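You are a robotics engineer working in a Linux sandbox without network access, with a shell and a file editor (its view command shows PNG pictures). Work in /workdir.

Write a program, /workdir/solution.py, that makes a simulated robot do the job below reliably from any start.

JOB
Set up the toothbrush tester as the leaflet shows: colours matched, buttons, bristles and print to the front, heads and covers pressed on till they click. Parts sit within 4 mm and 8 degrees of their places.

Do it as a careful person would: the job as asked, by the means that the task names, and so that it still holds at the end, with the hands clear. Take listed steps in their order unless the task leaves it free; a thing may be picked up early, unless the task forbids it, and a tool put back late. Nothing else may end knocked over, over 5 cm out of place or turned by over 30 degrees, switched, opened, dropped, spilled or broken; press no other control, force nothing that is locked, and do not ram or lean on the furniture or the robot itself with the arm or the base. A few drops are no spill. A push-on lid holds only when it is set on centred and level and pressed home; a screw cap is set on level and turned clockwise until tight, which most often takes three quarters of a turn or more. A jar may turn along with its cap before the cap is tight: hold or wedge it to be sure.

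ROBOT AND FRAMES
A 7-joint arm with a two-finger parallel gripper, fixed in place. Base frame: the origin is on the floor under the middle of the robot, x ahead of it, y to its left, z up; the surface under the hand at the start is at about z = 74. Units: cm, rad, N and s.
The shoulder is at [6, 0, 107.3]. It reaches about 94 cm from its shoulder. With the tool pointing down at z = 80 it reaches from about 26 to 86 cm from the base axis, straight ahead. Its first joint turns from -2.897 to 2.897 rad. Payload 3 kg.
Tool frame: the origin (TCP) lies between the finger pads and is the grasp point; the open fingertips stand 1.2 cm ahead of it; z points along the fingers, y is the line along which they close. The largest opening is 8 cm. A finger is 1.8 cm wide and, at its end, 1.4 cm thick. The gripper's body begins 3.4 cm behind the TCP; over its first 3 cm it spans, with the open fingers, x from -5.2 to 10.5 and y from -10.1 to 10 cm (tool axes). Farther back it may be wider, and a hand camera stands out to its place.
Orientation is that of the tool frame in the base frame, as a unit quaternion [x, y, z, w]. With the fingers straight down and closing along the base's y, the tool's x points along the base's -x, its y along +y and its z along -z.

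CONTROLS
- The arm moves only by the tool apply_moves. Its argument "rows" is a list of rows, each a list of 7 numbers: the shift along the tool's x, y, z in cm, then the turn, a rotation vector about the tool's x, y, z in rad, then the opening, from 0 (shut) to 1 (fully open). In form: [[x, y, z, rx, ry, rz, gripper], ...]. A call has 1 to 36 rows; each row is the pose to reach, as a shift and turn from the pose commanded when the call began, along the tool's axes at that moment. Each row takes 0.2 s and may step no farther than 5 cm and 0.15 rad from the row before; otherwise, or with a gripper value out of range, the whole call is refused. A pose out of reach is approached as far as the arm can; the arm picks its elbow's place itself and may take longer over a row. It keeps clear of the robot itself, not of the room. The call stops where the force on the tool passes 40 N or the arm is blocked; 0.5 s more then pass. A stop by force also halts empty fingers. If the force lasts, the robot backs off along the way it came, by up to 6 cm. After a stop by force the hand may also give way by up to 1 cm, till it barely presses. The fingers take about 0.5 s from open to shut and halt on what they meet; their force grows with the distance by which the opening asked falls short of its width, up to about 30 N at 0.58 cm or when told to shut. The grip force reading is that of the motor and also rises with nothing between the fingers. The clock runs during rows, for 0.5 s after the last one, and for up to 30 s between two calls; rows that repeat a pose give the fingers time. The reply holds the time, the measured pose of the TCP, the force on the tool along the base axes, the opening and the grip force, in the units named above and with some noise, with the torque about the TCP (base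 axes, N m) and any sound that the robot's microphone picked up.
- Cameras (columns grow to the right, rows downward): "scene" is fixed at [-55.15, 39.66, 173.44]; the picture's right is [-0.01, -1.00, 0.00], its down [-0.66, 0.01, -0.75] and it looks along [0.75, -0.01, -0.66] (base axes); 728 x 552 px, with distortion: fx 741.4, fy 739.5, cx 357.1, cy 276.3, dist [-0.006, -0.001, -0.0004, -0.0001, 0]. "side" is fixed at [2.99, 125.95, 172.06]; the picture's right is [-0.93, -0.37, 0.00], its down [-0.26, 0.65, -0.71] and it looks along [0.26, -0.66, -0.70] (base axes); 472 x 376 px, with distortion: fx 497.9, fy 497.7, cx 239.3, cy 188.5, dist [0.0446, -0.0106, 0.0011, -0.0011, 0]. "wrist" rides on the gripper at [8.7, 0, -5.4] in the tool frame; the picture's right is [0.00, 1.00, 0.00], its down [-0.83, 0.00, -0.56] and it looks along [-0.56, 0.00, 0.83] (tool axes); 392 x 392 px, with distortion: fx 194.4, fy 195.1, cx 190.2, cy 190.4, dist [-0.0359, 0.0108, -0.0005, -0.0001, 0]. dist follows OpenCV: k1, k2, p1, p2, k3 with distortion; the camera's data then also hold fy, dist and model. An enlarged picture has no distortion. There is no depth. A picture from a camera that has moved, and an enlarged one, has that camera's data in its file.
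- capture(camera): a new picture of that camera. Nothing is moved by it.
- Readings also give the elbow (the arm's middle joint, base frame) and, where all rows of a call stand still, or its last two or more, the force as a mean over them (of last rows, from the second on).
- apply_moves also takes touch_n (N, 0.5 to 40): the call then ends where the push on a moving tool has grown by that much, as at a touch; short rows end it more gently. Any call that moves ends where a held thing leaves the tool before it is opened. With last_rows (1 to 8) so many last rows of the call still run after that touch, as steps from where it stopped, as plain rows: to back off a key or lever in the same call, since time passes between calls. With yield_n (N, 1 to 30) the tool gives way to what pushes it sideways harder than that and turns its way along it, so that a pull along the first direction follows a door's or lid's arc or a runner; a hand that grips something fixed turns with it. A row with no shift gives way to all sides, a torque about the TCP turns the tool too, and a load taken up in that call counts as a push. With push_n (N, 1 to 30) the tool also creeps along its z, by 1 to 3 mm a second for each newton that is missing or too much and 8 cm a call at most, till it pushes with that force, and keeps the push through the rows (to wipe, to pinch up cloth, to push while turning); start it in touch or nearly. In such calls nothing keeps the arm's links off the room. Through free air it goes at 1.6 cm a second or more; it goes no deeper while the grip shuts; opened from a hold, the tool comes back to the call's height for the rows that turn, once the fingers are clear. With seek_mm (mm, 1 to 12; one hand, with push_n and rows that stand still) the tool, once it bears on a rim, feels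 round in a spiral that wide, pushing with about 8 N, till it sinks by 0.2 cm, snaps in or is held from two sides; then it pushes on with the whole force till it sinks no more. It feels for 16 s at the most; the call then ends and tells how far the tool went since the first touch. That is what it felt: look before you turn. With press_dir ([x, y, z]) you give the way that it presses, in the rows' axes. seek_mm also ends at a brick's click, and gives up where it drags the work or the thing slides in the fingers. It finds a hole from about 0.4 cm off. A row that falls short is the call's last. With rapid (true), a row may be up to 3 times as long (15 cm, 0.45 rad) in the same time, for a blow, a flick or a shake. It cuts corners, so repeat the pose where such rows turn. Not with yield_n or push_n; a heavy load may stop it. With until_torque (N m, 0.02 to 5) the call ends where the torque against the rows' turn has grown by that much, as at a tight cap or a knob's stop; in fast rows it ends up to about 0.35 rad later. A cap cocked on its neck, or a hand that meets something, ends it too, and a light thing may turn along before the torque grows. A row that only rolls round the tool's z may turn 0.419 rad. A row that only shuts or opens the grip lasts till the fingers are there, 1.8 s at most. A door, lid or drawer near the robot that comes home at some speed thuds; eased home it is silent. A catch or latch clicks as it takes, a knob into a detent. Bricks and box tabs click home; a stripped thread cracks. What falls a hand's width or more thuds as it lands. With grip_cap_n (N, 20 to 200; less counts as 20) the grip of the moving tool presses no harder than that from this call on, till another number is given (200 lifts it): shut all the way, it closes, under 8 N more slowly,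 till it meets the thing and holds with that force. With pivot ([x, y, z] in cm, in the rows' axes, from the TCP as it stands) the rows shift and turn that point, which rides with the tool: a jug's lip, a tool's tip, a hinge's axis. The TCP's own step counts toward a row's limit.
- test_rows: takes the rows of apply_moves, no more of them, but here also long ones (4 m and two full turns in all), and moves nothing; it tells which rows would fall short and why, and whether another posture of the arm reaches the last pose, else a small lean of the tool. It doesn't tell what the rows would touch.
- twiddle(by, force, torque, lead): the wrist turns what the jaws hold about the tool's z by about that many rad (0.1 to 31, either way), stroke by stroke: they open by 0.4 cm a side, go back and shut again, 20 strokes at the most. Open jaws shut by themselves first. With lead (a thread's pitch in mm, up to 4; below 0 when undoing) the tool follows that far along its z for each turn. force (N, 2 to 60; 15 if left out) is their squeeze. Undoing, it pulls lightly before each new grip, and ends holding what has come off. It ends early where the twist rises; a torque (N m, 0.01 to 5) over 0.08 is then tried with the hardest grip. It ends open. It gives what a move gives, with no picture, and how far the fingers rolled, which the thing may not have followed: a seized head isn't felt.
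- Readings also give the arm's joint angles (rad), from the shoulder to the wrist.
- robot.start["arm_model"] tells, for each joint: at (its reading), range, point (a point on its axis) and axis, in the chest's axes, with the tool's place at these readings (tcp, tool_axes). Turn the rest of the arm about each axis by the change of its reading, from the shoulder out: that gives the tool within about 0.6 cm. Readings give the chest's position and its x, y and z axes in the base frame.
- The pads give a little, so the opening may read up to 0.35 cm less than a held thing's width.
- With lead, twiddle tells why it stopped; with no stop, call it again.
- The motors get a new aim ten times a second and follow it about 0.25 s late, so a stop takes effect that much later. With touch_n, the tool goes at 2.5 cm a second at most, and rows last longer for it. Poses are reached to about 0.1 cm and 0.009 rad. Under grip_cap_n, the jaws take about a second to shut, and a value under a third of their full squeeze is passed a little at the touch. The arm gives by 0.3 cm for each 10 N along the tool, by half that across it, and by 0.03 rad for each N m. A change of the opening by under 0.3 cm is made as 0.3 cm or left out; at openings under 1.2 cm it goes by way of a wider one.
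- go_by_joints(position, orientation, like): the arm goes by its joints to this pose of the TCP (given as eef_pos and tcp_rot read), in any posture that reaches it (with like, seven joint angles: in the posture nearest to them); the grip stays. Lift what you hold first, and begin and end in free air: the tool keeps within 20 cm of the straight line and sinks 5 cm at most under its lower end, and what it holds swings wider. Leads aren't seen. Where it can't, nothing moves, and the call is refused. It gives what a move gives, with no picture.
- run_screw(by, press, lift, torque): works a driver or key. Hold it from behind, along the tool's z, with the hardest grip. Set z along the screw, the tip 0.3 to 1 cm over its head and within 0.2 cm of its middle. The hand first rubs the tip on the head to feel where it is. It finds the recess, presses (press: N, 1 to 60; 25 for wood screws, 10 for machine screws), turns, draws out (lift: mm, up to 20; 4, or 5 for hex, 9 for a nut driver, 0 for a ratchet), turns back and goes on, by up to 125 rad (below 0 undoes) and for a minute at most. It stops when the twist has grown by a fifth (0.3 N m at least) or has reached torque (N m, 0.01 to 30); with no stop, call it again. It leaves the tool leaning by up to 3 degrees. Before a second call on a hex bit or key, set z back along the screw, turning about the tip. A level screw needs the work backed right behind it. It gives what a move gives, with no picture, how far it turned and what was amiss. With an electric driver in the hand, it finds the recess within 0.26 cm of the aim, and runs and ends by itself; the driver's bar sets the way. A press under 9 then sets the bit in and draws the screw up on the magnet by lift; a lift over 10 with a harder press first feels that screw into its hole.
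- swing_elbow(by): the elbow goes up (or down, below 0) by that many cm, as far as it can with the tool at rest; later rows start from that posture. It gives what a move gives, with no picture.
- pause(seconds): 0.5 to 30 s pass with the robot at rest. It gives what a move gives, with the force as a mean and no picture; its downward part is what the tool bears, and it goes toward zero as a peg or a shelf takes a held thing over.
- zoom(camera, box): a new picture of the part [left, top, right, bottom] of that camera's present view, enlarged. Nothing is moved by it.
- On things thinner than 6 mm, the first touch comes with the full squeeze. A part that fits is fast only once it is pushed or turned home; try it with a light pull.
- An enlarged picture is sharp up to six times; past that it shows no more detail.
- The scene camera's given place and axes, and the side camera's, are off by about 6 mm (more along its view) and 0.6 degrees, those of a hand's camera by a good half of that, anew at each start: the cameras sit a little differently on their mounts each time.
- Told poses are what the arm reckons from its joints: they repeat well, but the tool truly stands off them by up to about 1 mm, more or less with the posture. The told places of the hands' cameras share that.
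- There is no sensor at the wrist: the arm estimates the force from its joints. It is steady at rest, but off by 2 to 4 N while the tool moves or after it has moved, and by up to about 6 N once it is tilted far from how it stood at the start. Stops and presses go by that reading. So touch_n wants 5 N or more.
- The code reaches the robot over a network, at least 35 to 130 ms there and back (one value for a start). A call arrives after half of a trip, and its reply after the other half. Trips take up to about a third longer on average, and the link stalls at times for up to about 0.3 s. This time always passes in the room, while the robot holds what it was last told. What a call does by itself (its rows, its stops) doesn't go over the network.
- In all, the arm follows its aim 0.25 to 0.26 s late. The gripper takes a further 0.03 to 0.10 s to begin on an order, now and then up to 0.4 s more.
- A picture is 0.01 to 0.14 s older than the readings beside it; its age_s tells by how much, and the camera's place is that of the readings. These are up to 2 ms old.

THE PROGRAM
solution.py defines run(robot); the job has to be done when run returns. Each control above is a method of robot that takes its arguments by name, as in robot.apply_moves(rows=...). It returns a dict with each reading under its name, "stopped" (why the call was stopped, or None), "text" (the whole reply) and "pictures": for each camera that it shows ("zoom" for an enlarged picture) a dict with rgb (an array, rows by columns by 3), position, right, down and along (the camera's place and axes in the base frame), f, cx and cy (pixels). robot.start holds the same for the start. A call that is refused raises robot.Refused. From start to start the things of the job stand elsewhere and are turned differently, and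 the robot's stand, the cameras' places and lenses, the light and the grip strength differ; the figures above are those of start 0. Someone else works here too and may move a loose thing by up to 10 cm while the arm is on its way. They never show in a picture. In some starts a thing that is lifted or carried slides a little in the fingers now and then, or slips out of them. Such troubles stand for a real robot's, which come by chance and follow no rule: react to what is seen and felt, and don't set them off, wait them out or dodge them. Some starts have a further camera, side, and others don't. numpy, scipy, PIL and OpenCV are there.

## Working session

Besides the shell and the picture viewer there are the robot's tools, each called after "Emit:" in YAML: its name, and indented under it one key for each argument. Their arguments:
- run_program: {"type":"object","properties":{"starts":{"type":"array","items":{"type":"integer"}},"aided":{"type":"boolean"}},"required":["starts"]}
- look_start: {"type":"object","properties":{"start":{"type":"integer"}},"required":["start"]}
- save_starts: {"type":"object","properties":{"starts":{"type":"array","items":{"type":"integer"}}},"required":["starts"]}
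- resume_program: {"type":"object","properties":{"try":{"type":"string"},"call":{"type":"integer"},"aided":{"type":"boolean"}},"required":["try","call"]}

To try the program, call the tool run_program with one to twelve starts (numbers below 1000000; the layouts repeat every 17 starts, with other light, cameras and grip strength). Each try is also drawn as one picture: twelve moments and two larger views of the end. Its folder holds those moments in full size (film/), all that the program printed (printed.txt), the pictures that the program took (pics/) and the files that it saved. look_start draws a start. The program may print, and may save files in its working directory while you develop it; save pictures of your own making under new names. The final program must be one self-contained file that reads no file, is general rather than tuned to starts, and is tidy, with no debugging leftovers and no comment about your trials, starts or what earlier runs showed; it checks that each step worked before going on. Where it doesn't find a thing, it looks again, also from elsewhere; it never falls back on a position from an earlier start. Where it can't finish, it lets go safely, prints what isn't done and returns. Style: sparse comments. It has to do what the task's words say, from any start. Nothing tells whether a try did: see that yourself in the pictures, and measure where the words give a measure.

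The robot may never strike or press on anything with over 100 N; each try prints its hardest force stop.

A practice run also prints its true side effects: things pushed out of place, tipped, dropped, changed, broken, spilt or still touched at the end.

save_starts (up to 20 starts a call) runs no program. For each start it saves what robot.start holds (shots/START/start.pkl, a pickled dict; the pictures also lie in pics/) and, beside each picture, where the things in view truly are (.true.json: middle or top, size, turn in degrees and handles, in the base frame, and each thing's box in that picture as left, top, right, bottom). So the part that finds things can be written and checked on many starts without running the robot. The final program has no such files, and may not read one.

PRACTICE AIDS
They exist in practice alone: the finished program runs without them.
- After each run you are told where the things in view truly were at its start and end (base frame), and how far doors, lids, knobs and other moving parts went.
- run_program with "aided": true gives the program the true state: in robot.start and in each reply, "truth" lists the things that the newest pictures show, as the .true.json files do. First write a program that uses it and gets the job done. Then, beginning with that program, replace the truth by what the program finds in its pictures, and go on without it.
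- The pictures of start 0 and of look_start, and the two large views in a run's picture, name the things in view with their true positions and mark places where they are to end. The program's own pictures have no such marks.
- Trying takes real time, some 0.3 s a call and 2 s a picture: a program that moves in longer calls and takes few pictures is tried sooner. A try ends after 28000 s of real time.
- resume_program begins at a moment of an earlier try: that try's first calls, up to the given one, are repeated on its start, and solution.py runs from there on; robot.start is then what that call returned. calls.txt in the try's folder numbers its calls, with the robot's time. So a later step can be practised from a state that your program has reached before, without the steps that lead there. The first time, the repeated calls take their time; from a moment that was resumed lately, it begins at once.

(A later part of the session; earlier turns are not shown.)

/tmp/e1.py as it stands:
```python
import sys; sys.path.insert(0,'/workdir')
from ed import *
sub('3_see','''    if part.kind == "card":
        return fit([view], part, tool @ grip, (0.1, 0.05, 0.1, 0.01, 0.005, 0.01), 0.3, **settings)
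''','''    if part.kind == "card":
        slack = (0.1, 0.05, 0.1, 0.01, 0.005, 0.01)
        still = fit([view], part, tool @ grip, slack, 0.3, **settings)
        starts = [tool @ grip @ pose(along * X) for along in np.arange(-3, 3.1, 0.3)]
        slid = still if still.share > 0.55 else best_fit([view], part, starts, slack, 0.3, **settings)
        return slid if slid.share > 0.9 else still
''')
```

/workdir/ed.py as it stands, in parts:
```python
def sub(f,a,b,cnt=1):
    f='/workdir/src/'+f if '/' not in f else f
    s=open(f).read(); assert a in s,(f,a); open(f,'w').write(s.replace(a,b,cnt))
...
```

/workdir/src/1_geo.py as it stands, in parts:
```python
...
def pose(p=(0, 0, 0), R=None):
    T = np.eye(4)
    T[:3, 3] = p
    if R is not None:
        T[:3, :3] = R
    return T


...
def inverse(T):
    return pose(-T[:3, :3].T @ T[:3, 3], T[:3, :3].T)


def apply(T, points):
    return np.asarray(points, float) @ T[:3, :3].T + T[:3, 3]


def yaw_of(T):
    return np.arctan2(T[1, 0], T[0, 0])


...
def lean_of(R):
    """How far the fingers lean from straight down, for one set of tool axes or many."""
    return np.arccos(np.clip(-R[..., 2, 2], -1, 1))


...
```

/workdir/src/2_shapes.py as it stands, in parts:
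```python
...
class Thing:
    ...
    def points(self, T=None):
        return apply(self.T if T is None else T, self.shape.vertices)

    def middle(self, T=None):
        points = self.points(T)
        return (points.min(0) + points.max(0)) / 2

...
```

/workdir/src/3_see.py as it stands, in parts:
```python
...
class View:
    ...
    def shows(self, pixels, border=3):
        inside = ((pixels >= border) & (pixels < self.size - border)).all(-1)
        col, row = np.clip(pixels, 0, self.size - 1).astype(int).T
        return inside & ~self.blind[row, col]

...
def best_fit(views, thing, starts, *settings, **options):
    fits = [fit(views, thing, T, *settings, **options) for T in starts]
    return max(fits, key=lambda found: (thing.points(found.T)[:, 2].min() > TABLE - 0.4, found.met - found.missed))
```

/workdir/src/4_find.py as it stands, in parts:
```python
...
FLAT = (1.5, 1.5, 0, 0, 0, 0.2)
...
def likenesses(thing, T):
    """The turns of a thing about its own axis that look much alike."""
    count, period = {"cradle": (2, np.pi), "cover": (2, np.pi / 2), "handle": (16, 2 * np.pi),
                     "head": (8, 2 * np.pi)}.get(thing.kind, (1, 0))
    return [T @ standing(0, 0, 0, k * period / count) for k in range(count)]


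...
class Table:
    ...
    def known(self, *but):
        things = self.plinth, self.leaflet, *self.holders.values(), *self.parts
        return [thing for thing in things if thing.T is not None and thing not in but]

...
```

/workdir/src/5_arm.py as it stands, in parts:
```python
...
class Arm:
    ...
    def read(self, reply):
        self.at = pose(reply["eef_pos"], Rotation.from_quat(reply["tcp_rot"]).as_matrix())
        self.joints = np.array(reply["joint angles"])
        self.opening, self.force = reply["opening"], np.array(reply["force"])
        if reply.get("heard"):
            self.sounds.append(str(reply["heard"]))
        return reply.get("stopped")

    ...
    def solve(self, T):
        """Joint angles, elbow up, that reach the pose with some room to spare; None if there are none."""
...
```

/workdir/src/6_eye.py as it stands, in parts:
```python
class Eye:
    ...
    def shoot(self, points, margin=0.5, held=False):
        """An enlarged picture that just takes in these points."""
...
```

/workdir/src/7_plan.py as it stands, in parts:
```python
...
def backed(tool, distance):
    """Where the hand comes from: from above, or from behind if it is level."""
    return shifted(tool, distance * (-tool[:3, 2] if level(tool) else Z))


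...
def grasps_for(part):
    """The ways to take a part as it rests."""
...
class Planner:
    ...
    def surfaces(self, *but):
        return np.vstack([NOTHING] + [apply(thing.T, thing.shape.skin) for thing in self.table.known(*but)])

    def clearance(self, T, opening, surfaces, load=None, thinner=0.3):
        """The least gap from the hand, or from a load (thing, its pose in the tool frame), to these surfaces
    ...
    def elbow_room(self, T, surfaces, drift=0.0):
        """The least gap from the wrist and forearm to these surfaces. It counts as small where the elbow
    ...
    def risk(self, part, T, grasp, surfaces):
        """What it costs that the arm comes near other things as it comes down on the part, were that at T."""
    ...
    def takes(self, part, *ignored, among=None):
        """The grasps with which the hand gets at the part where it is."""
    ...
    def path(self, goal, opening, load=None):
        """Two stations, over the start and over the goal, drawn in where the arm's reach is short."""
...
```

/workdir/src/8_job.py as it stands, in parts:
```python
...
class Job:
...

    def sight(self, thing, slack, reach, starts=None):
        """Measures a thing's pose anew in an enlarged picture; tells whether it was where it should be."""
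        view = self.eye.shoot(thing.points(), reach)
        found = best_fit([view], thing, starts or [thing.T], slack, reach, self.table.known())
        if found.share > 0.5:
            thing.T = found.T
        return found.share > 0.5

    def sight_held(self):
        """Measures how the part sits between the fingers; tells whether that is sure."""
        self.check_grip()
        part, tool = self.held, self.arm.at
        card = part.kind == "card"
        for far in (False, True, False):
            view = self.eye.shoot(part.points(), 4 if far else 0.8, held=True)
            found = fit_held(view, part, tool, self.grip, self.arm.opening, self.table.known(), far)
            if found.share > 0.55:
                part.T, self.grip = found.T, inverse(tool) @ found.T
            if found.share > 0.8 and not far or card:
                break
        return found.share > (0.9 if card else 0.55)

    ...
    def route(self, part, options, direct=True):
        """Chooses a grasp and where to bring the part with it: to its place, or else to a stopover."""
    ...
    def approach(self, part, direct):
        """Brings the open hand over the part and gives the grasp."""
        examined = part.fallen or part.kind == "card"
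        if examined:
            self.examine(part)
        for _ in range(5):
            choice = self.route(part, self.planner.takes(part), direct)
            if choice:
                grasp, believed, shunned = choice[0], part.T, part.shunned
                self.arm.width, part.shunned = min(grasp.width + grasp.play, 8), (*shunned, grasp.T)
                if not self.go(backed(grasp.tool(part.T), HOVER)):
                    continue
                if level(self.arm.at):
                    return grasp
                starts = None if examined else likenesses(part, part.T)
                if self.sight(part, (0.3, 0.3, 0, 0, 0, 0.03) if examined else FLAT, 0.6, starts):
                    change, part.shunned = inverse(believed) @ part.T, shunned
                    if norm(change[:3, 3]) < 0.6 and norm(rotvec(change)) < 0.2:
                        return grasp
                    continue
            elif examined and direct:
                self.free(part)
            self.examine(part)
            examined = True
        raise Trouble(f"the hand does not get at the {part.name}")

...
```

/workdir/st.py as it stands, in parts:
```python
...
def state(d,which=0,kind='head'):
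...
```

```bash
cd /workdir; sed -i "s/sub('3_see',/sub('3_see.py',/" /tmp/e1.py; python /tmp/e1.py; cat > /tmp/e2.py <<'E'
import sys; sys.path.insert(0,'/workdir')
from ed import *
sub('8_job.py','''    def sight(self, thing, slack, reach, starts=None):
        """Measures a thing's pose anew in an enlarged picture; tells whether it was where it should be."""
        view = self.eye.shoot(thing.points(), reach)
        found = best_fit([view], thing, starts or [thing.T], slack, reach, self.table.known())
''','''    def sight(self, thing, slack, reach, starts=None, frame=None):
        """Measures a thing's pose anew in an enlarged picture; tells whether it was where it should be."""
        view = self.eye.shoot(thing.points(), reach)
        found = best_fit([view], thing, starts or [thing.T], slack, reach, self.table.known(), frame)
''')
sub('8_job.py','''                starts = None if examined else likenesses(part, part.T)
                if self.sight(part, (0.3, 0.3, 0, 0, 0, 0.03) if examined else FLAT, 0.6, starts):
''','''                if self.sight_below(part, examined):
''')
sub('8_job.py','''    def sight_held(self):
''','''    def sight_below(self, part, examined):
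        """Measures the part under the open hand. The card is seen edge-on, so only its place across shows."""
        if part.kind == "card":
            return self.sight(part, (0.02, 0.3, 0.02, 0, 0, 0.03), 0.6, frame=part.T @ pose(7 * Z))
        if examined:
            return self.sight(part, (0.3, 0.3, 0, 0, 0, 0.03), 0.6)
        return self.sight(part, FLAT, 0.6, likenesses(part, part.T))

    def sight_held(self):
''')
E
python /tmp/e2.py; cat tp.py | head -60; cat > /tmp/a.py <<'E'
import sys,time; sys.path.insert(0,'/workdir')
from st import *
j,p,V=state('runs/036_start349',int(sys.argv[1]),'head'); P=j.planner; iv=inverse(j.plinth.T)
print(p.name,'mid',p.middle(),apply(iv,p.middle()),'axis',p.T[:3,2],iv[:3,:3]@p.T[:3,2],'takes',len(P.takes(p)))
print('plinth',j.plinth.T[:3,3],np.degrees(yaw_of(j.plinth.T)))
S=P.surfaces(p)
for g in grasps_for(p):
    tool=g.tool(p.T)
    if abs(g.cost-0.21)<0.01:
        print('lean %.2f'%lean_of(tool),'z',tool[:3,2],'x',tool[:3,0],'hand %.2f'%min(P.clearance(backed(tool,d),g.width+g.play,S) for d in (0,1.5,3.5,6)),'arm',[round(P.elbow_room(T,S),1) for T in (tool,backed(tool,6))],'risk',P.risk(p,p.T,g,S), j.arm.solve(tool))
print(j.route(p,P.takes(p)))
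E
python /tmp/a.py 0;python /tmp/a.py 1
```

```text
# offline planner test with perfect perception
from ld import *
import traceback,ld,sys,time,io,contextlib
L=pickle.load(open('layouts.pkl','rb'))
class Fake(Job):
    def __init__(s,n,verbose=False):
        st=pickle.load(open(f'shots/{n}/start.pkl','rb'))
        class R:
            start=st; Refused=KeyboardInterrupt
        s.arm=a=Arm(R); s.eye=Eye.__new__(Eye); s.eye.arm=a; s.eye.shoot=lambda *x,**k:None; s.eye.wide=lambda *x:None
        s.table=t=Table(); s.planner=Planner(a,t); s.plinth=t.plinth; s.held=s.grip=None; s.attempts=0; s.log=[]; s.first_bearing=a.bearing(a.at)
        pool=list(L[n])
        for th in [t.plinth,t.leaflet,*t.holders.values(),*t.parts]:
            x=[p for p in pool if p[:2]==(th.kind,th.ink)][0]; pool=[p for p in pool if p is not x]; th.T=x[2].copy()
        for k in range(3):
            c,h,e,o=t.parts[k:12:3]; c.base,c.seat=t.plinth,(POCKETS[k],-1.2,2.3); h.base,h.seat=c,(0,0,2.2); e.base,e.seat=h,(0,0,13.); o.base,o.seat=e,(0,-.3,5.1)
        t.parts[-1].base,t.parts[-1].seat=t.plinth,(0,4.6,1.2)
        first=[(x,x.T) for x in t.known()]
        def bare(p):
            q=apply(inverse(t.plinth.T),p); ok=(q[:,1]>-23)&(abs(q[:,0])<68)&(q[:,1]<30)
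            for x in t.known():
                if x is not s.held and x.kind not in SYMMETRY: ok&=~x.hides(np.r_[x.middle()[:2],300],p*(1,1,0)+73.9*Z)
            return ok
        t.bare=bare; t.edge=t.plinth.T@pose(-23.5*Y)
        def follow(poses,**o):
            for T in poses[::2]+poses[-1:]:
                if a.solve(T) is None: s.log.append('UNREACH'+(':'+'<'.join(f.name for f in traceback.extract_stack()[-2:-6:-1])+str(apply(inverse(t.plinth.T),T[:3,3]).round())+str(round(lean_of(T),2)) if os.environ.get('U') else '')); break
            a.at=poses[-1].copy(); a.aim=a.at.copy(); a.opening=max(a.width,s.want); return True
        def byj(T,like): a.at=T.copy(); a.aim=T.copy(); s.log.append('JOINTS'); return True
        a.follow=follow; s.want=0; a.raise_elbow=lambda:True; a.by_joints=byj
    def approach(s,p,d):
        g=Job.approach(s,p,d); s.want=g.width; s.log.append(f'{p.ink[0]}{p.kind[:3]}'+(f'[{g.T[0,3]:.0f},{angle(g.T[:3,2],-Z):.2f}{"" if g.cost<2 else "!"}]' if p.kind=='card' else '')+('n' if g.play<1 else '')+('s' if g.skew else '')+(' t%.2f'%angle(g.T[:3,2],-Z) if angle(g.T[:3,2],-Z)>.3 and p.kind!='card' else '')+(' gap%.1f'%s.planner.elbow_room(g.tool(p.T),s.planner.surfaces(p)) if s.planner.elbow_room(g.tool(p.T),s.planner.surfaces(p))<4 else '')); return g
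    def sight(s,*a): return True
    def sight_held(s): s.check_grip(); return True
    def examine(s,p): s.views_of(p,3,3)
    def clicked(s): return True
    def survey(s): s.log.append('SURVEY'); s.withdraw(); n=len(s.overview()); s.log+=['FEWVIEWS']*(n<5)
    def prepare(s): s.arm.through([shifted(s.arm.at,max(0,TABLE+40-s.arm.at[2,3])*Z)]); n=len(s.overview()); s.log+=['FEWVIEWS']*(n<5)
    def set_down(s,p,T): s.log.append('DOWN%s'%apply(inverse(s.plinth.T),T[:3,3])[:2].round()); Job.set_down(s,p,T); p.T=T; s.last=T
    def let_go(s):
        p=s.held; s.want=0; Job.let_go(s)
        if p.kind in SYMMETRY and p.T[2,3]<TABLE+4 and p.fallen:
            R=p.T[:3,:3]; k=np.argmax(abs(R[2])); d=R[:,k]*np.sign(R[2,k]); w=np.cross(d,Z); T=p.resting(turn(w/max(norm(w),1e-9)*angle(d,Z))@R); p.T=shifted(T,(p.middle()-p.middle(T))*(1,1,0))
    def put(s): pass
    def regrip(s,c,T): Job.regrip(s,c,T); g=inverse(s.grip); s.log.append(f'RE[{g[0,3]:.0f},{angle(g[:3,2],-Z):.2f}]')
    def drag(s,p,*a): s.log.append('DRAG'+p.name); s.want=0; Job.drag(s,p,*a)
    def confirm(s,p,*a):
        p.T=s.goal(p); p.done=True
        if p.kind=='card': s.views_of(p,1,3)
if __name__=='__main__':
    for n in map(int,sys.argv[1:]) if sys.argv[1:] else range(17):
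        t0=time.time(); j=Fake(n); o=io.StringIO()
        with contextlib.redirect_stdout(o): j.work()
        print(n,f'{time.time()-t0:.0f}s',*[x for x in j.log if len(x)!=4 or x.isupper()],'|',o.getvalue().strip().replace('\n','; ')[:200],flush=True)
pink head mid [ 23.84  -31.403  74.781] [  5.335 -12.416   0.878] axis [-0.645 -0.76  -0.079] [ 0.994  0.08  -0.079] takes 0
plinth [ 36.398 -36.394  73.903] -134.9303928641454
lean 0.45 z [ 0.281  0.332 -0.9  ] x [-0.583 -0.686 -0.435] hand -1.03 arm [np.float64(3.3), np.float64(6.9)] risk inf [-1.168  0.381  0.     2.571  0.823  0.559 -2.818]
lean 0.30 z [ 0.191  0.225 -0.955] x [-0.618 -0.728 -0.296] hand -0.78 arm [np.float64(4.0), np.float64(5.6)] risk inf [-1.09   0.359  0.     2.626  0.815  0.386 -2.75 ]
lean 0.15 z [ 0.097  0.114 -0.989] x [-0.64  -0.754 -0.149] hand -0.67 arm [np.float64(3.3), np.float64(4.3)] risk inf [-1.016  0.356  0.     2.678  0.754  0.209 -2.63 ]
lean 0.00 z [ 0. -0. -1.] x [-0.647 -0.762  0.   ] hand -0.67 arm [np.float64(1.8), np.float64(3.3)] risk inf [-1.097  0.356  0.     2.763  0.001  0.022 -1.964]
lean 0.15 z [-0.097 -0.114 -0.989] x [-0.64  -0.754  0.149] hand -0.67 arm [np.float64(2.7), np.float64(3.2)] risk inf [-1.254  0.376  0.     2.648 -1.279  0.133 -0.849]
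lean 0.30 z [-0.191 -0.225 -0.955] x [-0.618 -0.728  0.296] hand -0.53 arm [np.float64(3.7), np.float64(4.0)] risk inf [-1.18   0.366  0.     2.623 -1.527  0.266 -0.541]
lean 0.45 z [-0.281 -0.332 -0.9  ] x [-0.583 -0.686  0.435] hand -0.80 arm [np.float64(3.8), np.float64(5.0)] risk inf [-1.089  0.36   0.     2.622 -1.617  0.415 -0.373]
lean 0.60 z [-0.365 -0.43  -0.825] x [-0.534 -0.629  0.565] hand -1.16 arm [np.float64(3.6), np.float64(5.5)] risk inf [-0.993  0.369  0.     2.625 -1.639  0.573 -0.265]
lean 0.75 z [-0.441 -0.52  -0.732] x [-0.474 -0.558  0.682] hand -1.16 arm [np.float64(3.7), np.float64(5.2)] risk inf [-0.896  0.397  0.     2.618 -1.625  0.734 -0.186]
lean 0.45 z [-0.281 -0.332 -0.9  ] x [ 0.583  0.686 -0.435] hand -0.80 arm [np.float64(3.8), -1.0] risk inf [-1.089  0.36   0.     2.622 -1.617  0.415 -3.514]
lean 0.30 z [-0.191 -0.225 -0.955] x [ 0.618  0.728 -0.296] hand -0.53 arm [-1.0, -1.0] risk inf None
lean 0.15 z [-0.097 -0.114 -0.989] x [ 0.64   0.754 -0.149] hand -0.67 arm [-1.0, np.float64(3.2)] risk inf None
lean 0.00 z [ 0. -0. -1.] x [ 0.647  0.762 -0.   ] hand -0.67 arm [np.float64(1.8), np.float64(3.3)] risk inf [-1.097  0.356  0.     2.763  0.001  0.022  1.177]
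lean 0.15 z [ 0.097  0.114 -0.989] x [0.64  0.754 0.149] hand -0.67 arm [np.float64(3.3), np.float64(4.3)] risk inf [-1.016  0.356  0.     2.678  0.754  0.209  0.512]
lean 0.30 z [ 0.191  0.225 -0.955] x [0.618 0.728 0.296] hand -0.78 arm [np.float64(4.0), np.float64(5.6)] risk inf [-1.09   0.359  0.     2.626  0.815  0.386  0.392]
lean 0.45 z [ 0.281  0.332 -0.9  ] x [0.583 0.686 0.435] hand -1.03 arm [np.float64(3.3), np.float64(6.9)] risk inf [-1.167  0.381  0.     2.571  0.823  0.56   0.324]
lean 0.60 z [ 0.365  0.43  -0.825] x [0.534 0.629 0.565] hand -1.16 arm [np.float64(2.4), np.float64(8.1)] risk inf [-1.241  0.42   0.     2.507  0.815  0.73   0.277]
lean 0.75 z [ 0.441  0.52  -0.732] x [0.474 0.558 0.682] hand -1.31 arm [np.float64(3.0), np.float64(7.8)] risk inf [-1.308  0.475  0.     2.436  0.801  0.897  0.243]
None
pink head mid [ 23.743 -31.499  74.781] [  5.472 -12.417   0.879] axis [-0.651 -0.755 -0.079] [ 0.994  0.072 -0.079] takes 0
plinth [ 36.398 -36.394  73.903] -134.9303928641454
lean 0.45 z [ 0.284  0.329 -0.9  ] x [-0.588 -0.682 -0.435] hand -0.98 arm [np.float64(3.3), np.float64(6.9)] risk inf [-1.171  0.381  0.     2.571  0.827  0.559 -2.816]
lean 0.30 z [ 0.193  0.224 -0.955] x [-0.624 -0.723 -0.296] hand -0.72 arm [np.float64(4.1), np.float64(5.6)] risk inf [-1.093  0.359  0.     2.626  0.818  0.385 -2.748]
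lean 0.15 z [ 0.098  0.113 -0.989] x [-0.646 -0.748 -0.149] hand -0.64 arm [np.float64(3.3), np.float64(4.3)] risk inf [-1.02   0.356  0.     2.678  0.756  0.209 -2.627]
lean 0.00 z [ 0. -0. -1.] x [-0.654 -0.757  0.   ] hand -0.64 arm [np.float64(1.8), np.float64(3.3)] risk inf [-1.1    0.357  0.     2.762  0.001  0.023 -1.96 ]
lean 0.15 z [-0.098 -0.113 -0.989] x [-0.646 -0.748  0.149] hand -0.64 arm [np.float64(2.7), np.float64(3.2)] risk inf [-1.257  0.376  0.     2.648 -1.274  0.134 -0.849]
lean 0.30 z [-0.193 -0.224 -0.955] x [-0.624 -0.723  0.296] hand -0.53 arm [np.float64(3.7), np.float64(4.0)] risk inf [-1.183  0.366  0.     2.622 -1.521  0.267 -0.541]
lean 0.45 z [-0.284 -0.329 -0.9  ] x [-0.588 -0.682  0.435] hand -0.61 arm [np.float64(3.9), np.float64(5.0)] risk inf [-1.092  0.36   0.     2.622 -1.611  0.416 -0.374]
lean 0.60 z [-0.369 -0.427 -0.825] x [-0.539 -0.625  0.565] hand -1.17 arm [np.float64(3.7), np.float64(5.6)] risk inf [-0.996  0.369  0.     2.623 -1.633  0.573 -0.266]
lean 0.75 z [-0.445 -0.516 -0.732] x [-0.478 -0.554  0.682] hand -1.20 arm [np.float64(3.8), np.float64(5.2)] risk inf [-0.899  0.398  0.     2.616 -1.619  0.735 -0.187]
lean 0.45 z [-0.284 -0.329 -0.9  ] x [ 0.588  0.682 -0.435] hand -0.61 arm [np.float64(3.9), -1.0] risk inf [-1.092  0.361  0.     2.621 -1.611  0.416 -3.515]
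lean 0.30 z [-0.193 -0.224 -0.955] x [ 0.624  0.723 -0.296] hand -0.53 arm [-1.0, -1.0] risk inf None
lean 0.15 z [-0.098 -0.113 -0.989] x [ 0.646  0.748 -0.149] hand -0.64 arm [-1.0, np.float64(3.2)] risk inf None
lean 0.00 z [ 0. -0. -1.] x [ 0.654  0.757 -0.   ] hand -0.64 arm [np.float64(1.8), np.float64(3.3)] risk inf [-1.1    0.357  0.     2.762  0.001  0.023  1.182]
lean 0.15 z [ 0.098  0.113 -0.989] x [0.646 0.748 0.149] hand -0.64 arm [np.float64(3.3), np.float64(4.3)] risk inf [-1.02   0.356  0.     2.677  0.756  0.209  0.515]
lean 0.30 z [ 0.193  0.224 -0.955] x [0.624 0.723 0.296] hand -0.72 arm [np.float64(4.1), np.float64(5.6)] risk inf [-1.093  0.359  0.     2.626  0.818  0.385  0.394]
lean 0.45 z [ 0.284  0.329 -0.9  ] x [0.588 0.682 0.435] hand -0.98 arm [np.float64(3.3), np.float64(6.9)] risk inf [-1.171  0.381  0.     2.57   0.826  0.559  0.325]
lean 0.60 z [ 0.369  0.427 -0.825] x [0.539 0.625 0.565] hand -1.04 arm [np.float64(2.5), np.float64(8.1)] risk inf [-1.245  0.42   0.     2.507  0.818  0.729  0.278]
lean 0.75 z [ 0.445  0.516 -0.732] x [0.478 0.554 0.682] hand -1.36 arm [np.float64(3.2), np.float64(7.9)] risk inf [-1.311  0.475  0.     2.436  0.805  0.896  0.244]
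None
```

```bash
cd /workdir; ls runs/033_start1014; cat runs/033_start1014/printed.txt runs/033_start1015/printed.txt runs/033_start1010/printed.txt; head -5 runs/033_start1014/calls.txt
```

```text
calls.txt
film
film.png
pics
printed.txt
solution.py
the teal cover slipped out
the teal cover slipped out
the teal cover was not found
the teal cover was not found
the teal cover was not found
the teal cover was not found
the teal cover was not found
the teal cover was not found
the pink cover is not where it seemed to be
the black cover slipped out
not done: teal cover
the teal cover slipped out
the teal cover slipped out
the teal cover was not found
the teal cover was not found
the teal cover was not found
the teal cover was not found
the teal cover was not found
the teal cover was not found
the teal cover was not found
the teal cover was not found
the black cover slipped out
the card slipped out
the card had to be slid, and wants a new look
the card had to be slid, and wants a new look
there is no way to set the card down
not done: teal cover
the teal cover slipped out
the tester is set up
1 0.1 s capture
2 2.1 s apply_moves
3 6.1 s apply_moves
4 7.0 s apply_moves
5 7.1 s zoom
```

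```bash
cd /workdir; for d in runs/0*_start*; do f=$d/out.txt; [ -f $f ] || f=$d/printed.txt; [ -f $f ] || continue; if grep -q "FORCED\|PLAN" $f; then continue; fi; n=$(grep -c "slipped out" $f); [ $n -gt 0 ] && echo "$d $(grep 'slipped out' $f | sed 's/the //; s/ slipped out//' | tr '\n' ',') => $(grep -h 'not done\|is set up' $f | cut -c1-60)"; done; echo; for r in 02 03; do ls -d runs/${r}*_start* | sed 's/_start.*//' | uniq -c | tr '\n' ' '; done
```

```text
runs/015_start104 TROUBLE cradle,TROUBLE teal handle, => 
runs/017_start104 pink cover; looking again, => 
runs/017_start107 cradle; looking again, => 
runs/017_start108 card, => 
runs/022_start170 cradle,teal cover,teal cover, => not done: teal cover
runs/022_start171 black cover, => not done: black cover
runs/022_start175 teal cover, => not done: teal cover
runs/022_start180 cradle, => the tester is set up
runs/022_start185 pink handle,black cover,black cover, => not done: pink handle, pink head, pink cover
runs/025_start239 black cover, => the tester is set up
runs/025_start247 cradle,pink cover,pink cover,pink cover,card, => not done: card
runs/025_start249 black cover, => the tester is set up
runs/030_start302 cradle,pink head,card, => not done: pink head, pink cover
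runs/030_start307 cradle,card, => the tester is set up
runs/031_start317 black cover, => the tester is set up
runs/033_start1010 teal cover, => the tester is set up
runs/033_start1014 teal cover,teal cover,black cover, => not done: teal cover
runs/033_start1015 teal cover,teal cover,black cover,card, => not done: teal cover

      1 runs/020       6 runs/021      12 runs/022       8 runs/023       8 runs/024      12 runs/025       1 runs/026       8 runs/027       1 runs/028       5 runs/029       9 runs/030       8 runs/031      10 runs/032       7 runs/033       6 runs/034       6 runs/035       8 runs/036 
```

```bash
cd /workdir; for d in 022_start170 022_start171 022_start175 022_start185 025_start239 025_start247 025_start249 031_start317; do echo "== $d"; grep -B2 -A6 "cover slipped out" runs/$d/out.txt | grep "left\|!!\|slipped\|examined" | cut -c1-190; done; echo; grep -h -A7 "FORCED DROP.*cover" runs/0[23]*/out.txt | grep "FORCED\|!! .*cover" | cut -c1-150 | head -70
```

```text
== 022_start170
   [371] {} z 80.47 F [-0.4, -0.1, -2.1] op 0.0 in row 7: the held thing left the tool 
the teal cover slipped out
  examined err [-0.11  0.07  0.05] yaw -27.9 tilt 89.8/90 up [-0.01  1.    0.  ] share 0.94 v118
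stopped in row 7: the held thing left the tool; the commanded pose is now the measured one
the teal cover slipped out
   !! teal head cover [45.7, -26.6, 8.5] -59.0 -> [112.4, 4.2, 1.6] -155.0 tilt 155
== 022_start171
stopped in row 11: the held thing left the tool; the commanded pose is now the measured one
the black cover slipped out
   !! black head cover [18.9, 37.3, 75.8] 19.0 -> [21.7, 34.4, 1.5] -125.0 tilt 101
   !! black head cover [21.7, 34.4, 1.5] -125.0 -> [20.8, 35.7, 0.9] 139.0 tilt 90
== 022_start175
stopped in row 13: the held thing left the tool; the commanded pose is now the measured one
the teal cover slipped out
   !! teal head cover [45.6, 37.0, 75.6] 7.0 -> [45.0, 38.1, 74.9] 23.0 tilt 90
  examined err [-0.01  0.    0.09] yaw 0.4 tilt 90.2/90 up [-0.  1. -0.] share 0.81 v93
== 022_start185
stopped in row 5: the held thing left the tool; the commanded pose is now the measured one
the black cover slipped out
   !! black head cover [45.8, 18.4, 75.4] 146.0 -> [44.8, 18.3, 74.9] 120.0 tilt 90
stopped in row 29: the held thing left the tool; the commanded pose is now the measured one
the black cover slipped out
   !! black head cover [50.4, 22.2, 75.7] -57.0 -> [48.5, 17.7, 74.9] -131.0 tilt 90
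  examined err [-0.03 -0.04  0.04] yaw -0.5 tilt 90.2/90 up [-0.02  1.   -0.  ] share 0.91 v224
== 025_start239
   [329] {} uv [  7.9 -10.4  28.6] F [-1.8, -0.6, -0.4] op 0.0 in row 10: the held thing left the tool thud
the black cover slipped out
   !! black head cover [38.0, 34.6, 76.4] -134.0 -> [39.2, 36.3, 74.9] 71.0 tilt 90 uv [ 7.1 -8.2  0.9]
  examined err [-0.01  0.11  0.12] yaw -24.3 tilt 91.6/90 up [ 0.01  1.   -0.03] uv [ 7.  -8.   1.1] share 0.86 v104
== 025_start247
   [348] {} uv [ 22.6 -10.4   6.8] F [-0.9, -1.1, -0.6] op 0.0 in row 17: the held thing left the tool 
the pink cover slipped out
  examined err [-0.02  0.02  0.15] yaw -1.7 tilt 90.2/90 up [ 0.  1. -0.] uv [22.4 -3.   1.1] share 0.98 v105
   [391] {'touch_n': 9} uv [ 39.2 -18.4   3.9] F [0.7, 1.1, -2.6] op 0.0 in row 10: the held thing left the tool 
the pink cover slipped out
  examined err [ 0.01 -0.06  0.12] yaw 0.6 tilt 89.7/90 up [-0.01  1.    0.01] uv [ 38.9 -17.8   1.1] share 0.88 v116
   [432] {} uv [ 39.4 -18.2   8.2] F [1.4, 0.1, -2.6] op 0.0 in row 36: the held thing left the tool 
the pink cover slipped out
   !! pink head cover [6.3, -44.9, 75.7] 35.0 -> [8.6, -44.0, 74.9] 36.0 tilt 90 uv [ 25.  -14.3   1. ]
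  examined err [-0.04 -0.05  0.13] yaw -0.1 tilt 89.6/90 up [-0.    1.    0.01] uv [ 25.1 -14.2   1.1] share 0.82 v126
== 025_start249
   [333] {} uv [17.2 -8.7 22.9] F [-2.2, -1.5, 0.7] op 0.0 in row 29: the held thing left the tool thud
the black cover slipped out
   !! black head cover [37.0, 20.8, 75.8] -11.0 -> [38.1, 18.0, 74.9] -7.0 tilt 90 uv [ 14.2 -16.8   0.8]
  examined err [-0.02 -0.02  0.12] yaw -27.3 tilt 89.6/90 up [0.02 1.   0.01] uv [ 14.1 -16.8   1. ] share 0.74 v103
== 031_start317
   [366] {} uv [  7.8 -10.5   6.4] F [-0.9, -1.4, -0.5] op 0.0 in row 7: the held thing left the tool 
the black cover slipped out
  examined err [0.09 0.08 0.17] yaw -0.4 tilt 90.1/90 up [-0.02  1.   -0.  ] uv [ 15.7 -12.2   1. ] share 0.95 v107

FORCED DROP teal cover h 26 at uv [ -7.9 -12.5  26.7]
FORCED DROP pink cover h 17 at uv [ -0.1 -12.5  18.4]
FORCED DROP black cover h 25 at uv [  7.7 -10.   26.8]
FORCED DROP teal cover h 0 at uv [-7.8 -1.4 28.7]
FORCED DROP pink cover h 22 at uv [  0.  -10.8  24.4]
FORCED DROP teal cover h 0 at uv [-7.9 -1.6 28.7]
FORCED DROP pink cover h 0 at uv [-0.1 -1.5 28.7]
FORCED DROP teal cover h 25 at uv [-7.9 -9.9 26.8]
FORCED DROP pink cover h 0 at uv [ 0.  -1.4 28.7]
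   !! pink head cover [39.7, 41.6, 1.3] -120.0 -> [40.4, 41.2, 1.0] -120.0 tilt 180 uv [  4.5  -3.8 -72.9]
FORCED DROP black cover h 0 at uv [ 7.8 -1.4 28.7]
FORCED DROP teal cover h 23 at uv [ -7.8 -10.1  24.5]
FORCED DROP pink cover h 12 at uv [  0.  -10.   15.2]
FORCED DROP black cover h 0 at uv [ 7.8 -1.5 28.7]
FORCED DROP teal cover h 19 at uv [ -7.8 -10.4  21.6]
FORCED DROP pink cover h 19 at uv [ -0.  -10.   21.7]
FORCED DROP black cover h 0 at uv [ 7.8 -1.4 28.6]
FORCED DROP teal cover h 18 at uv [ -7.9 -10.5  18.4]
FORCED DROP pink cover h 26 at uv [ -0.  -10.   26.8]
FORCED DROP black cover h 25 at uv [  7.7 -10.9  26.8]
FORCED DROP teal cover h 0 at uv [-7.8 -1.5 28.7]
FORCED DROP pink cover h 14 at uv [ 0.  -9.9 15.1]
FORCED DROP black cover h 15 at uv [17.1 -9.6 19.2]
FORCED DROP teal cover h 10 at uv [ -7.7 -10.1  12.4]
FORCED DROP pink cover h 11 at uv [ -0.  -10.5  12.2]
FORCED DROP black cover h 9 at uv [  7.8 -10.1   9.4]
FORCED DROP teal cover h 11 at uv [ -7.9 -10.   12.4]
FORCED DROP pink cover h 11 at uv [ -0.1 -10.1  12.4]
FORCED DROP black cover h 13 at uv [  7.7 -10.1  15.8]
FORCED DROP teal cover h 3.5 at uv [ 19.9 -19.    4.9]
FORCED DROP pink cover h 13 at uv [  0.1 -10.   15.8]
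FORCED DROP black cover h 3.5 at uv [ 18.6 -12.9   4.9]
FORCED DROP teal cover h 3.5 at uv [ 27.1 -11.1   4.9]
FORCED DROP pink cover h 3.5 at uv [ 34.1 -12.8   4.9]
FORCED DROP black cover h 4.2 at uv [17.  -9.6 19.3]
FORCED DROP teal cover h 4.2 at uv [ 28.9 -14.9   4.9]
FORCED DROP pink cover h 4.2 at uv [ 19.8 -17.5   5. ]
FORCED DROP black cover h 12 at uv [16.5 -9.1 21.4]
FORCED DROP pink cover h 0 at uv [ 0.  -1.5 26.7]
FORCED DROP teal cover h 0 at uv [-7.9 -1.4 26.7]
FORCED DROP black cover h 9 at uv [ 7.8 -9.9  9.4]
FORCED DROP teal cover h 4.2 at uv [ 19.9 -19.    4.9]
FORCED DROP black cover h 9 at uv [  7.9 -10.    9.5]
FORCED DROP teal cover h 4.2 at uv [18.1 -8.8  4.7]
FORCED DROP pink cover h 9 at uv [ -0.  -10.    9.4]
```

```bash
cd /workdir; cat > /tmp/b.py <<'E'
import glob,re,numpy as np
num=lambda s:[float(x) for x in re.findall(r'-?\d+\.?\d*',s)]
rows=[]
for f in sorted(glob.glob('/workdir/runs/0[23]*/out.txt')):
    L=open(f).read().split('\n')
    for i,l in enumerate(L):
        m=re.match(r'FORCED DROP (\w+ cover|cradle|\w+ head) h \S+ at uv \[(.*)\]',l)
        if not m: continue
        name=m[1]; a=num(m[2]); end=None; take=None; fate=''
        for k in L[i+1:]:
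            if k.startswith('FORCED'): break
            if k.startswith('TAKE'): take=k
            w=name.split()
            if '!!' in k and w[0] in k and w[-1] in k and end is None: end=num(k.split('uv')[1])
            if k.startswith('  examined') and take and name in take and 'uv' in k and end is None: end=num(k.split('uv')[1].split(']')[0])
            if 'CONFIRMED '+name in k: fate='ok'; break
        rows.append((name.split()[-1],a,end,f.split('/')[3],fate))
for kind in ('cover','cradle','head'):
  print(kind)
  for n,a,e,f,fate in sorted(rows,key=lambda r:r[1][2]):
    if n==kind: print('  ',f,a,e,'' if e is None else 'd=%.1f'%np.hypot(a[0]-e[0],a[1]-e[1]),fate)
E
python /tmp/b.py
```

```text
cover
   036_start350 [18.1, -8.8, 4.7] [18.2, -8.3, 1.1] d=0.5 ok
   034_start331 [19.9, -19.0, 4.9] [20.6, -21.1, 0.9] d=2.2 ok
   034_start331 [18.6, -12.9, 4.9] [18.7, -12.9, 1.0] d=0.1 ok
   034_start334 [27.1, -11.1, 4.9] [27.2, -11.1, 1.1] d=0.1 ok
   034_start334 [34.1, -12.8, 4.9] [36.6, -14.9, 1.0] d=3.3 ok
   034_start335 [28.9, -14.9, 4.9] [28.6, -15.1, 1.1] d=0.4 ok
   036_start348 [19.9, -19.0, 4.9] [19.9, -19.0, 1.0] d=0.0 ok
   034_start335 [19.8, -17.5, 5.0] [21.6, -19.5, 1.0] d=2.7 ok
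   034_start323 [7.8, -10.1, 9.4] [7.8, -7.0, 1.0] d=3.1 ok
   036_start346 [7.8, -9.9, 9.4] [8.0, -9.1, 0.9] d=0.8 ok
   036_start351 [-0.0, -10.0, 9.4] [-0.5, -10.1, 1.0] d=0.5 ok
   036_start349 [7.9, -10.0, 9.5] [7.2, -10.2, 1.1] d=0.7 ok
   034_start323 [-0.0, -10.5, 12.2] [-0.6, -12.9, 0.9] d=2.5 ok
   034_start323 [-7.7, -10.1, 12.4] [-1.5, -13.9, 1.0] d=7.3 ok
   034_start324 [-7.9, -10.0, 12.4] [-7.8, -7.5, 1.0] d=2.5 ok
   034_start324 [-0.1, -10.1, 12.4] [-0.3, -9.1, 1.0] d=1.0 ok
   023_start215 [0.0, -9.9, 15.1] [0.7, -9.4, 1.0] d=0.9 ok
   023_start207 [0.0, -10.0, 15.2] [4.2, -11.0, 1.1] d=4.3 ok
   034_start324 [7.7, -10.1, 15.8] [7.6, -7.7, 1.1] d=2.4 ok
   034_start331 [0.1, -10.0, 15.8] [-0.1, -7.0, 1.0] d=3.0 ok
   023_start201 [-0.1, -12.5, 18.4] [-4.8, -15.8, 1.0] d=5.7 ok
   023_start213 [-7.9, -10.5, 18.4] [-7.8, -12.4, 1.1] d=1.9 ok
   023_start215 [17.1, -9.6, 19.2] [17.2, 4.4, 0.9] d=14.0 ok
   034_start334 [17.0, -9.6, 19.3] [19.5, 7.1, 0.9] d=16.9 
   034_start335 [16.5, -9.1, 21.4] [18.2, 3.3, 1.1] d=12.5 
   023_start210 [-7.8, -10.4, 21.6] [-8.4, -9.1, 1.0] d=1.4 ok
   023_start210 [-0.0, -10.0, 21.7] [0.9, -13.6, 1.0] d=3.7 ok
   023_start202 [0.0, -10.8, 24.4] [15.0, -4.5, 1.1] d=16.3 
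   023_start207 [-7.8, -10.1, 24.5] [-11.5, -11.1, 1.0] d=3.8 ok
   023_start201 [-7.9, -12.5, 26.7] [-5.2, -14.9, 1.1] d=3.6 ok
   036_start340 [0.0, -1.5, 26.7] [-21.6, -13.4, 1.0] d=24.7 ok
   036_start341 [-7.9, -1.4, 26.7] [-7.4, -11.4, 1.1] d=10.0 ok
   023_start201 [7.7, -10.0, 26.8] [9.8, -13.8, 1.0] d=4.3 ok
   023_start205 [-7.9, -9.9, 26.8] [-7.8, -15.6, 1.0] d=5.7 ok
   023_start213 [-0.0, -10.0, 26.8] [0.1, -5.3, 4.0] d=4.7 
   023_start213 [7.7, -10.9, 26.8] None  
   023_start210 [7.8, -1.4, 28.6] [-0.0, -17.9, 1.0] d=18.3 ok
   023_start202 [-7.8, -1.4, 28.7] [-6.7, -21.3, 0.8] d=19.9 ok
   023_start204 [-7.9, -1.6, 28.7] None  
   023_start204 [-0.1, -1.5, 28.7] None  
   023_start205 [0.0, -1.4, 28.7] [4.5, -3.8, -72.9] d=5.1 
   023_start205 [7.8, -1.4, 28.7] None  
   023_start207 [7.8, -1.5, 28.7] None  
   023_start215 [-7.8, -1.5, 28.7] [-7.8, -8.0, 1.1] d=6.5 ok
cradle
   024_start228 [-1.2, -18.0, 4.2] [-19.3, -7.7, 1.6] d=20.8 ok
   024_start221 [-17.9, -18.7, 4.7] [-17.7, -18.8, 1.7] d=0.2 ok
   024_start222 [-4.4, -15.4, 6.6] [-44.5, -3.8, 1.7] d=41.7 ok
   024_start227 [-32.9, -13.1, 6.6] [-33.0, -13.1, 1.6] d=0.1 ok
   036_start350 [-42.4, -14.2, 6.7] [-42.5, -14.1, 1.7] d=0.1 ok
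   024_start224 [-7.8, -1.2, 8.3] [-6.9, 0.5, 4.6] d=1.9 ok
   024_start225 [-7.3, -1.7, 8.3] [-7.2, -1.8, 4.7] d=0.1 ok
   024_start226 [7.8, -1.2, 8.3] [6.3, -3.2, 2.9] d=2.5 ok
   024_start223 [7.8, -1.2, 13.0] [7.5, -1.1, 4.0] d=0.3 ok
   036_start348 [-0.0, -1.2, 16.0] [-0.1, -1.2, 3.9] d=0.1 ok
head
   024_start221 [26.9, -6.9, 5.8] [26.9, -7.1, 4.7] d=0.2 ok
   024_start222 [17.5, -4.8, 9.4] [17.6, -4.9, 4.8] d=0.1 ok
   024_start225 [27.1, -4.1, 9.4] [27.1, -4.2, 4.6] d=0.1 ok
   035_start342 [-7.7, -12.1, 11.5] [-7.8, -12.3, 3.4] d=0.2 ok
   035_start342 [7.9, -10.1, 11.5] [7.8, -10.3, 3.3] d=0.2 ok
   036_start340 [7.9, -10.1, 11.6] [7.9, -10.3, 3.5] d=0.2 ok
   036_start346 [7.8, -10.0, 11.6] [7.8, -10.3, 3.4] d=0.3 ok
   035_start340 [7.8, -10.2, 11.7] [13.0, -14.0, 0.9] d=6.4 ok
   035_start341 [-7.8, -10.2, 14.6] [-2.4, -11.5, 0.7] d=5.6 
   035_start341 [-0.0, -10.2, 14.6] [2.1, -8.6, 0.7] d=2.6 
   035_start344 [7.7, -10.2, 14.6] [9.7, -13.0, 0.9] d=3.4 ok
   035_start345 [7.8, -10.1, 14.6] [7.7, -10.4, 3.5] d=0.3 ok
   036_start341 [0.0, -10.0, 14.6] [-3.5, -15.7, 0.7] d=6.7 ok
   035_start340 [-7.8, -11.2, 14.7] [-1.1, -11.1, 0.9] d=6.7 
   024_start228 [30.5, -2.8, 15.4] [27.9, 1.4, 1.5] d=4.9 ok
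   035_start343 [-8.0, -10.2, 19.7] [-8.1, -10.0, 3.5] d=0.2 ok
   035_start344 [0.1, -10.1, 19.7] [-0.1, -10.4, 3.5] d=0.4 ok
   035_start345 [-7.6, -10.2, 19.7] [-2.5, -10.4, 0.7] d=5.1 ok
   036_start347 [-0.1, -10.2, 19.7] [5.8, -7.8, 0.8] d=6.4 ok
   036_start350 [-7.7, -10.1, 19.7] [-7.8, -10.3, 3.5] d=0.2 ok
   035_start343 [0.1, -10.2, 19.8] [-0.0, -10.0, 3.5] d=0.2 ok
   036_start349 [0.2, -9.0, 19.9] [5.3, -12.4, 0.9] d=6.1 
   036_start348 [7.8, -1.2, 21.5] [8.3, -13.2, 0.8] d=12.0 ok
   036_start351 [7.7, -1.1, 21.5] [5.2, -11.2, 0.8] d=10.4 
   024_start224 [-7.8, -1.2, 23.5] [-6.4, -12.3, 0.8] d=11.2 ok
   024_start227 [7.8, -1.1, 23.5] [21.6, 0.1, 0.7] d=13.9 
   024_start223 [-7.9, -1.2, 23.6] [-11.3, -16.9, 1.2] d=16.1 ok
   024_start226 [-0.0, -1.3, 23.6] [7.3, -10.5, 0.8] d=11.7 ok
```

```bash
cd /workdir; sed -n '/FORCED DROP.*head/,$p' runs/036_start351/out.txt | cut -c1-190 | head -60; grep -n "DRAG" -B1 -A3 runs/036_start347/out.txt | cut -c1-190 | head -50
```

```text
FORCED DROP black head h 0 at uv [ 7.7 -1.1 21.5]
the black head slipped out
SURVEY call 290
  stock  share 1.00 v86
TAKE black head call 308 t 547.3
  examined err [-0.05  0.05 -0.03] yaw 50.4 tilt 91.1/91 up [ 1.    0.02 -0.02] uv [  5.2 -11.2   0.8] share 0.97 v89
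  sight black head True err [-0.07  0.03 -0.03] yaw 50.4 tilt 91.1/91 share 1.00 v90
  grasp [0.94 0.02 4.92] yaw -179 lean 1.74 opening 1.11 share 1.00 v90
  held True op 1.11 slip [-0.03  0.23 -0.04] [-0.43  0.27  5.16] err [-0.04 -0.03  0.  ] yaw 35.2 tilt 90.8/91 share 0.99 v91
SET_DOWN black head call 326 t 587.4
  held True op 1.11 slip [-0.04  0.23 -0.03] [-0.42  0.34  5.23] err [-0.06 -0.06 -0.04] yaw 31.7 tilt 90.8/91 share 0.98 v92
   [332] {'touch_n': 7} uv [-26.4 -10.4   1.6] F [0.4, 0.4, -0.1] op 1.11 in row 17: TOUCH 
TAKE black head call 335 t 610.3
  examined err [-0.05  0.06 -0.03] yaw 3.2 tilt 91.1/91 up [ 1.    0.   -0.02] uv [-27.   -9.    0.8] share 0.98 v95
  sight black head True err [-0.04  0.07 -0.03] yaw 3.1 tilt 91.1/91 share 0.97 v96
  limbs gap 13.8 dev 8.5 q [ 1.64  0.58 -0.29  2.39 -0.6  -0.13  0.88]
  grasp [0.98 0.   4.85] yaw -180 lean 1.29 opening 0.82 share 0.98 v96
  held True op 0.82 slip [-0.01  0.04 -0.  ] [0.19 0.19 0.58] err [-0.05  0.06 -0.01] yaw 52.0 tilt 91.0/91 share 0.99 v97
MOUNT black head call 354 t 643.2
  held True op 0.82 slip [ 0.08  0.09 -0.26] [ 0.44 -9.6  -0.81] err [0.01 0.15 0.45] yaw -0.7 tilt 83.2/73 share 0.85 v98
  held True op 0.82 slip [ 0.09  0.08 -0.26] [ 0.47 -9.63 -0.85] err [ 0.47 -0.26 -0.12] yaw -1.1 tilt 0.4/10 share 0.99 v99
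  sight black handle True err [ 0.03 -0.01  0.07] yaw -0.0 tilt 0.0/0 share 0.70 v100
  held True op 0.82 slip [ 0.1   0.08 -0.25] [ 0.48 -9.65 -1.  ] err [ 0.47 -0.21 -0.05] yaw -0.5 tilt 0.6/10 share 0.95 v101
   [372] {} uv [ 8.5 -1.2 21.3] F [-0.6, 1.0, -3.2] op 0.0 in row 4: the held thing left the tool thud
  push True F [-0.6  1.  -3.2] short -1.04 
  sight black head True err [ 4.04 -1.08 17.31] yaw -29.2 tilt 0.2/95 share 0.52 v102
the black head is not in its place
SURVEY call 386
  stock black head err [ 1.74  1.36 -0.25] yaw -105.0 tilt 0.0/95 share 1.00 v110
TAKE black head call 404 t 756.0
the black head is not where it seemed to be
SURVEY call 414
  stock black head err [-37.58   6.24  -2.16] yaw -15.0 tilt 74.5/95 share 1.00 v118
TAKE black head call 432 t 805.6
the black head is not where it seemed to be
SURVEY call 443
  stock black head err [-37.59   3.21  -1.99] yaw 75.0 tilt 106.0/95 share 1.00 v126
TAKE black head call 462 t 857.8
the black head is not where it seemed to be
SURVEY call 473
  stock  share 1.00 v134
TAKE black head call 491 t 909.0
  examined err [ 0.07  0.01 -0.11] yaw -0.4 tilt 94.9/95 up [-0.03 -1.   -0.08] uv [ 4.3 -2.8  3.7] share 0.80 v137
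FREE black head call 500 t 927.1
the black head is hemmed in
SURVEY call 500
  stock black head err [ 0.2  -0.97  0.1 ] yaw -165.0 tilt 90.0/95 share 1.00 v142
TAKE black head call 518 t 973.0
the black head is not where it seemed to be
SURVEY call 528
  stock black head err [ -5.2  -26.15  -2.16] yaw 45.0 tilt 74.5/95 share 1.00 v150
TAKE black head call 546 t 1025.1
the black head is not where it seemed to be
SURVEY call 557
  stock black head err [ -2.19 -29.15  -2.16] yaw 15.0 tilt 74.5/95 share 1.00 v158
TAKE black head call 577 t 1086.3
the black head is not where it seemed to be
SURVEY call 587
  stock black head err [-39.4    5.55  -0.25] yaw -135.0 tilt 0.0/95 share 1.00 v166
TAKE teal cover call 606 t 1137.9
117-FREE pink head call 286 t 498.9
118:DRAG pink head call 286 t 498.9
119-  examined err [-0.03 -0.01  0.05] yaw 0.3 tilt 90.9/91 up [-0.57 -0.82 -0.02] uv [ 6.2 -8.6  0.8] share 0.90 v87
120-FREE pink head call 300 t 536.1
121:DRAG pink head call 300 t 536.1
122-  examined err [-0.02 -0.    0.06] yaw 0.4 tilt 90.7/91 up [-0.57 -0.82 -0.01] uv [ 6.2 -8.6  0.9] share 0.91 v90
123-FREE pink head call 314 t 572.8
124:DRAG pink head call 314 t 572.8
125-  examined err [ 0.    0.06 -0.06] yaw 0.4 tilt 94.0/94 up [ 0.01 -1.   -0.07] uv [ 5.9 -8.1  0.8] share 0.89 v93
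126-FREE pink head call 328 t 610.1
127:DRAG pink head call 328 t 610.1
128-   !! pink brush head [38.5, 36.9, 74.8] -117.0 -> [38.8, 37.7, 74.7] -34.0 tilt 91 uv [ 5.8 -7.4  0.7]
129-  examined err [-0.08 -0.03 -0.01] yaw 8.8 tilt 90.8/91 up [ 1.    0.   -0.01] uv [ 5.7 -7.4  0.7] share 0.88 v96
130-FREE pink head call 342 t 647.2
131:DRAG pink head call 342 t 647.2
132-   !! pink brush head [38.8, 37.7, 74.7] 59.0 -> [37.5, 36.6, 74.7] -125.0 tilt 91 uv [ 5.7 -9.1  0.7]
133-  examined err [-0.01 -0.01  0.05] yaw 0.0 tilt 91.0/91 up [-0.58 -0.81 -0.02] uv [ 5.6 -9.1  0.8] share 0.90 v99
134-the hand does not get at the pink head
--
139-FREE pink head call 383 t 733.9
140:DRAG pink head call 383 t 733.9
141-   !! pink brush head [37.5, 36.6, 74.7] -125.0 -> [36.7, 35.7, 74.7] 40.0 tilt 88 uv [  5.7 -10.3   0.7]
142-  examined err [-0.08  0.05  0.08] yaw 0.4 tilt 87.6/88 up [0.02 1.   0.04] uv [  5.4 -10.3   0.7] share 0.90 v110
143-FREE pink head call 397 t 771.0
144:DRAG pink head call 397 t 771.0
145-   !! pink brush head [36.7, 35.7, 74.7] 40.0 -> [35.2, 34.1, 74.7] -140.0 tilt 94 uv [  5.8 -12.5   0.7]
146-  examined err [-0.05 -0.03 -0.06] yaw 0.2 tilt 94.3/94 up [ 0.01 -1.   -0.07] uv [  5.6 -12.5   0.8] share 0.97 v113
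147-FREE pink head call 410 t 805.6
148:DRAG pink head call 410 t 805.6
149-   !! pink brush head [35.2, 34.0, 74.7] -140.0 -> [33.8, 32.4, 74.7] 38.0 tilt 88 uv [  6.  -14.7   0.7]
150-  examined err [-0.06  0.05  0.09] yaw 0.0 tilt 87.4/88 up [0.01 1.   0.05] uv [  5.7 -14.7   0.7] share 0.97 v116
151-  sight pink head True err [-0.04 -0.02  0.09] yaw 0.1 tilt 87.4/88 share 0.96 v117
```

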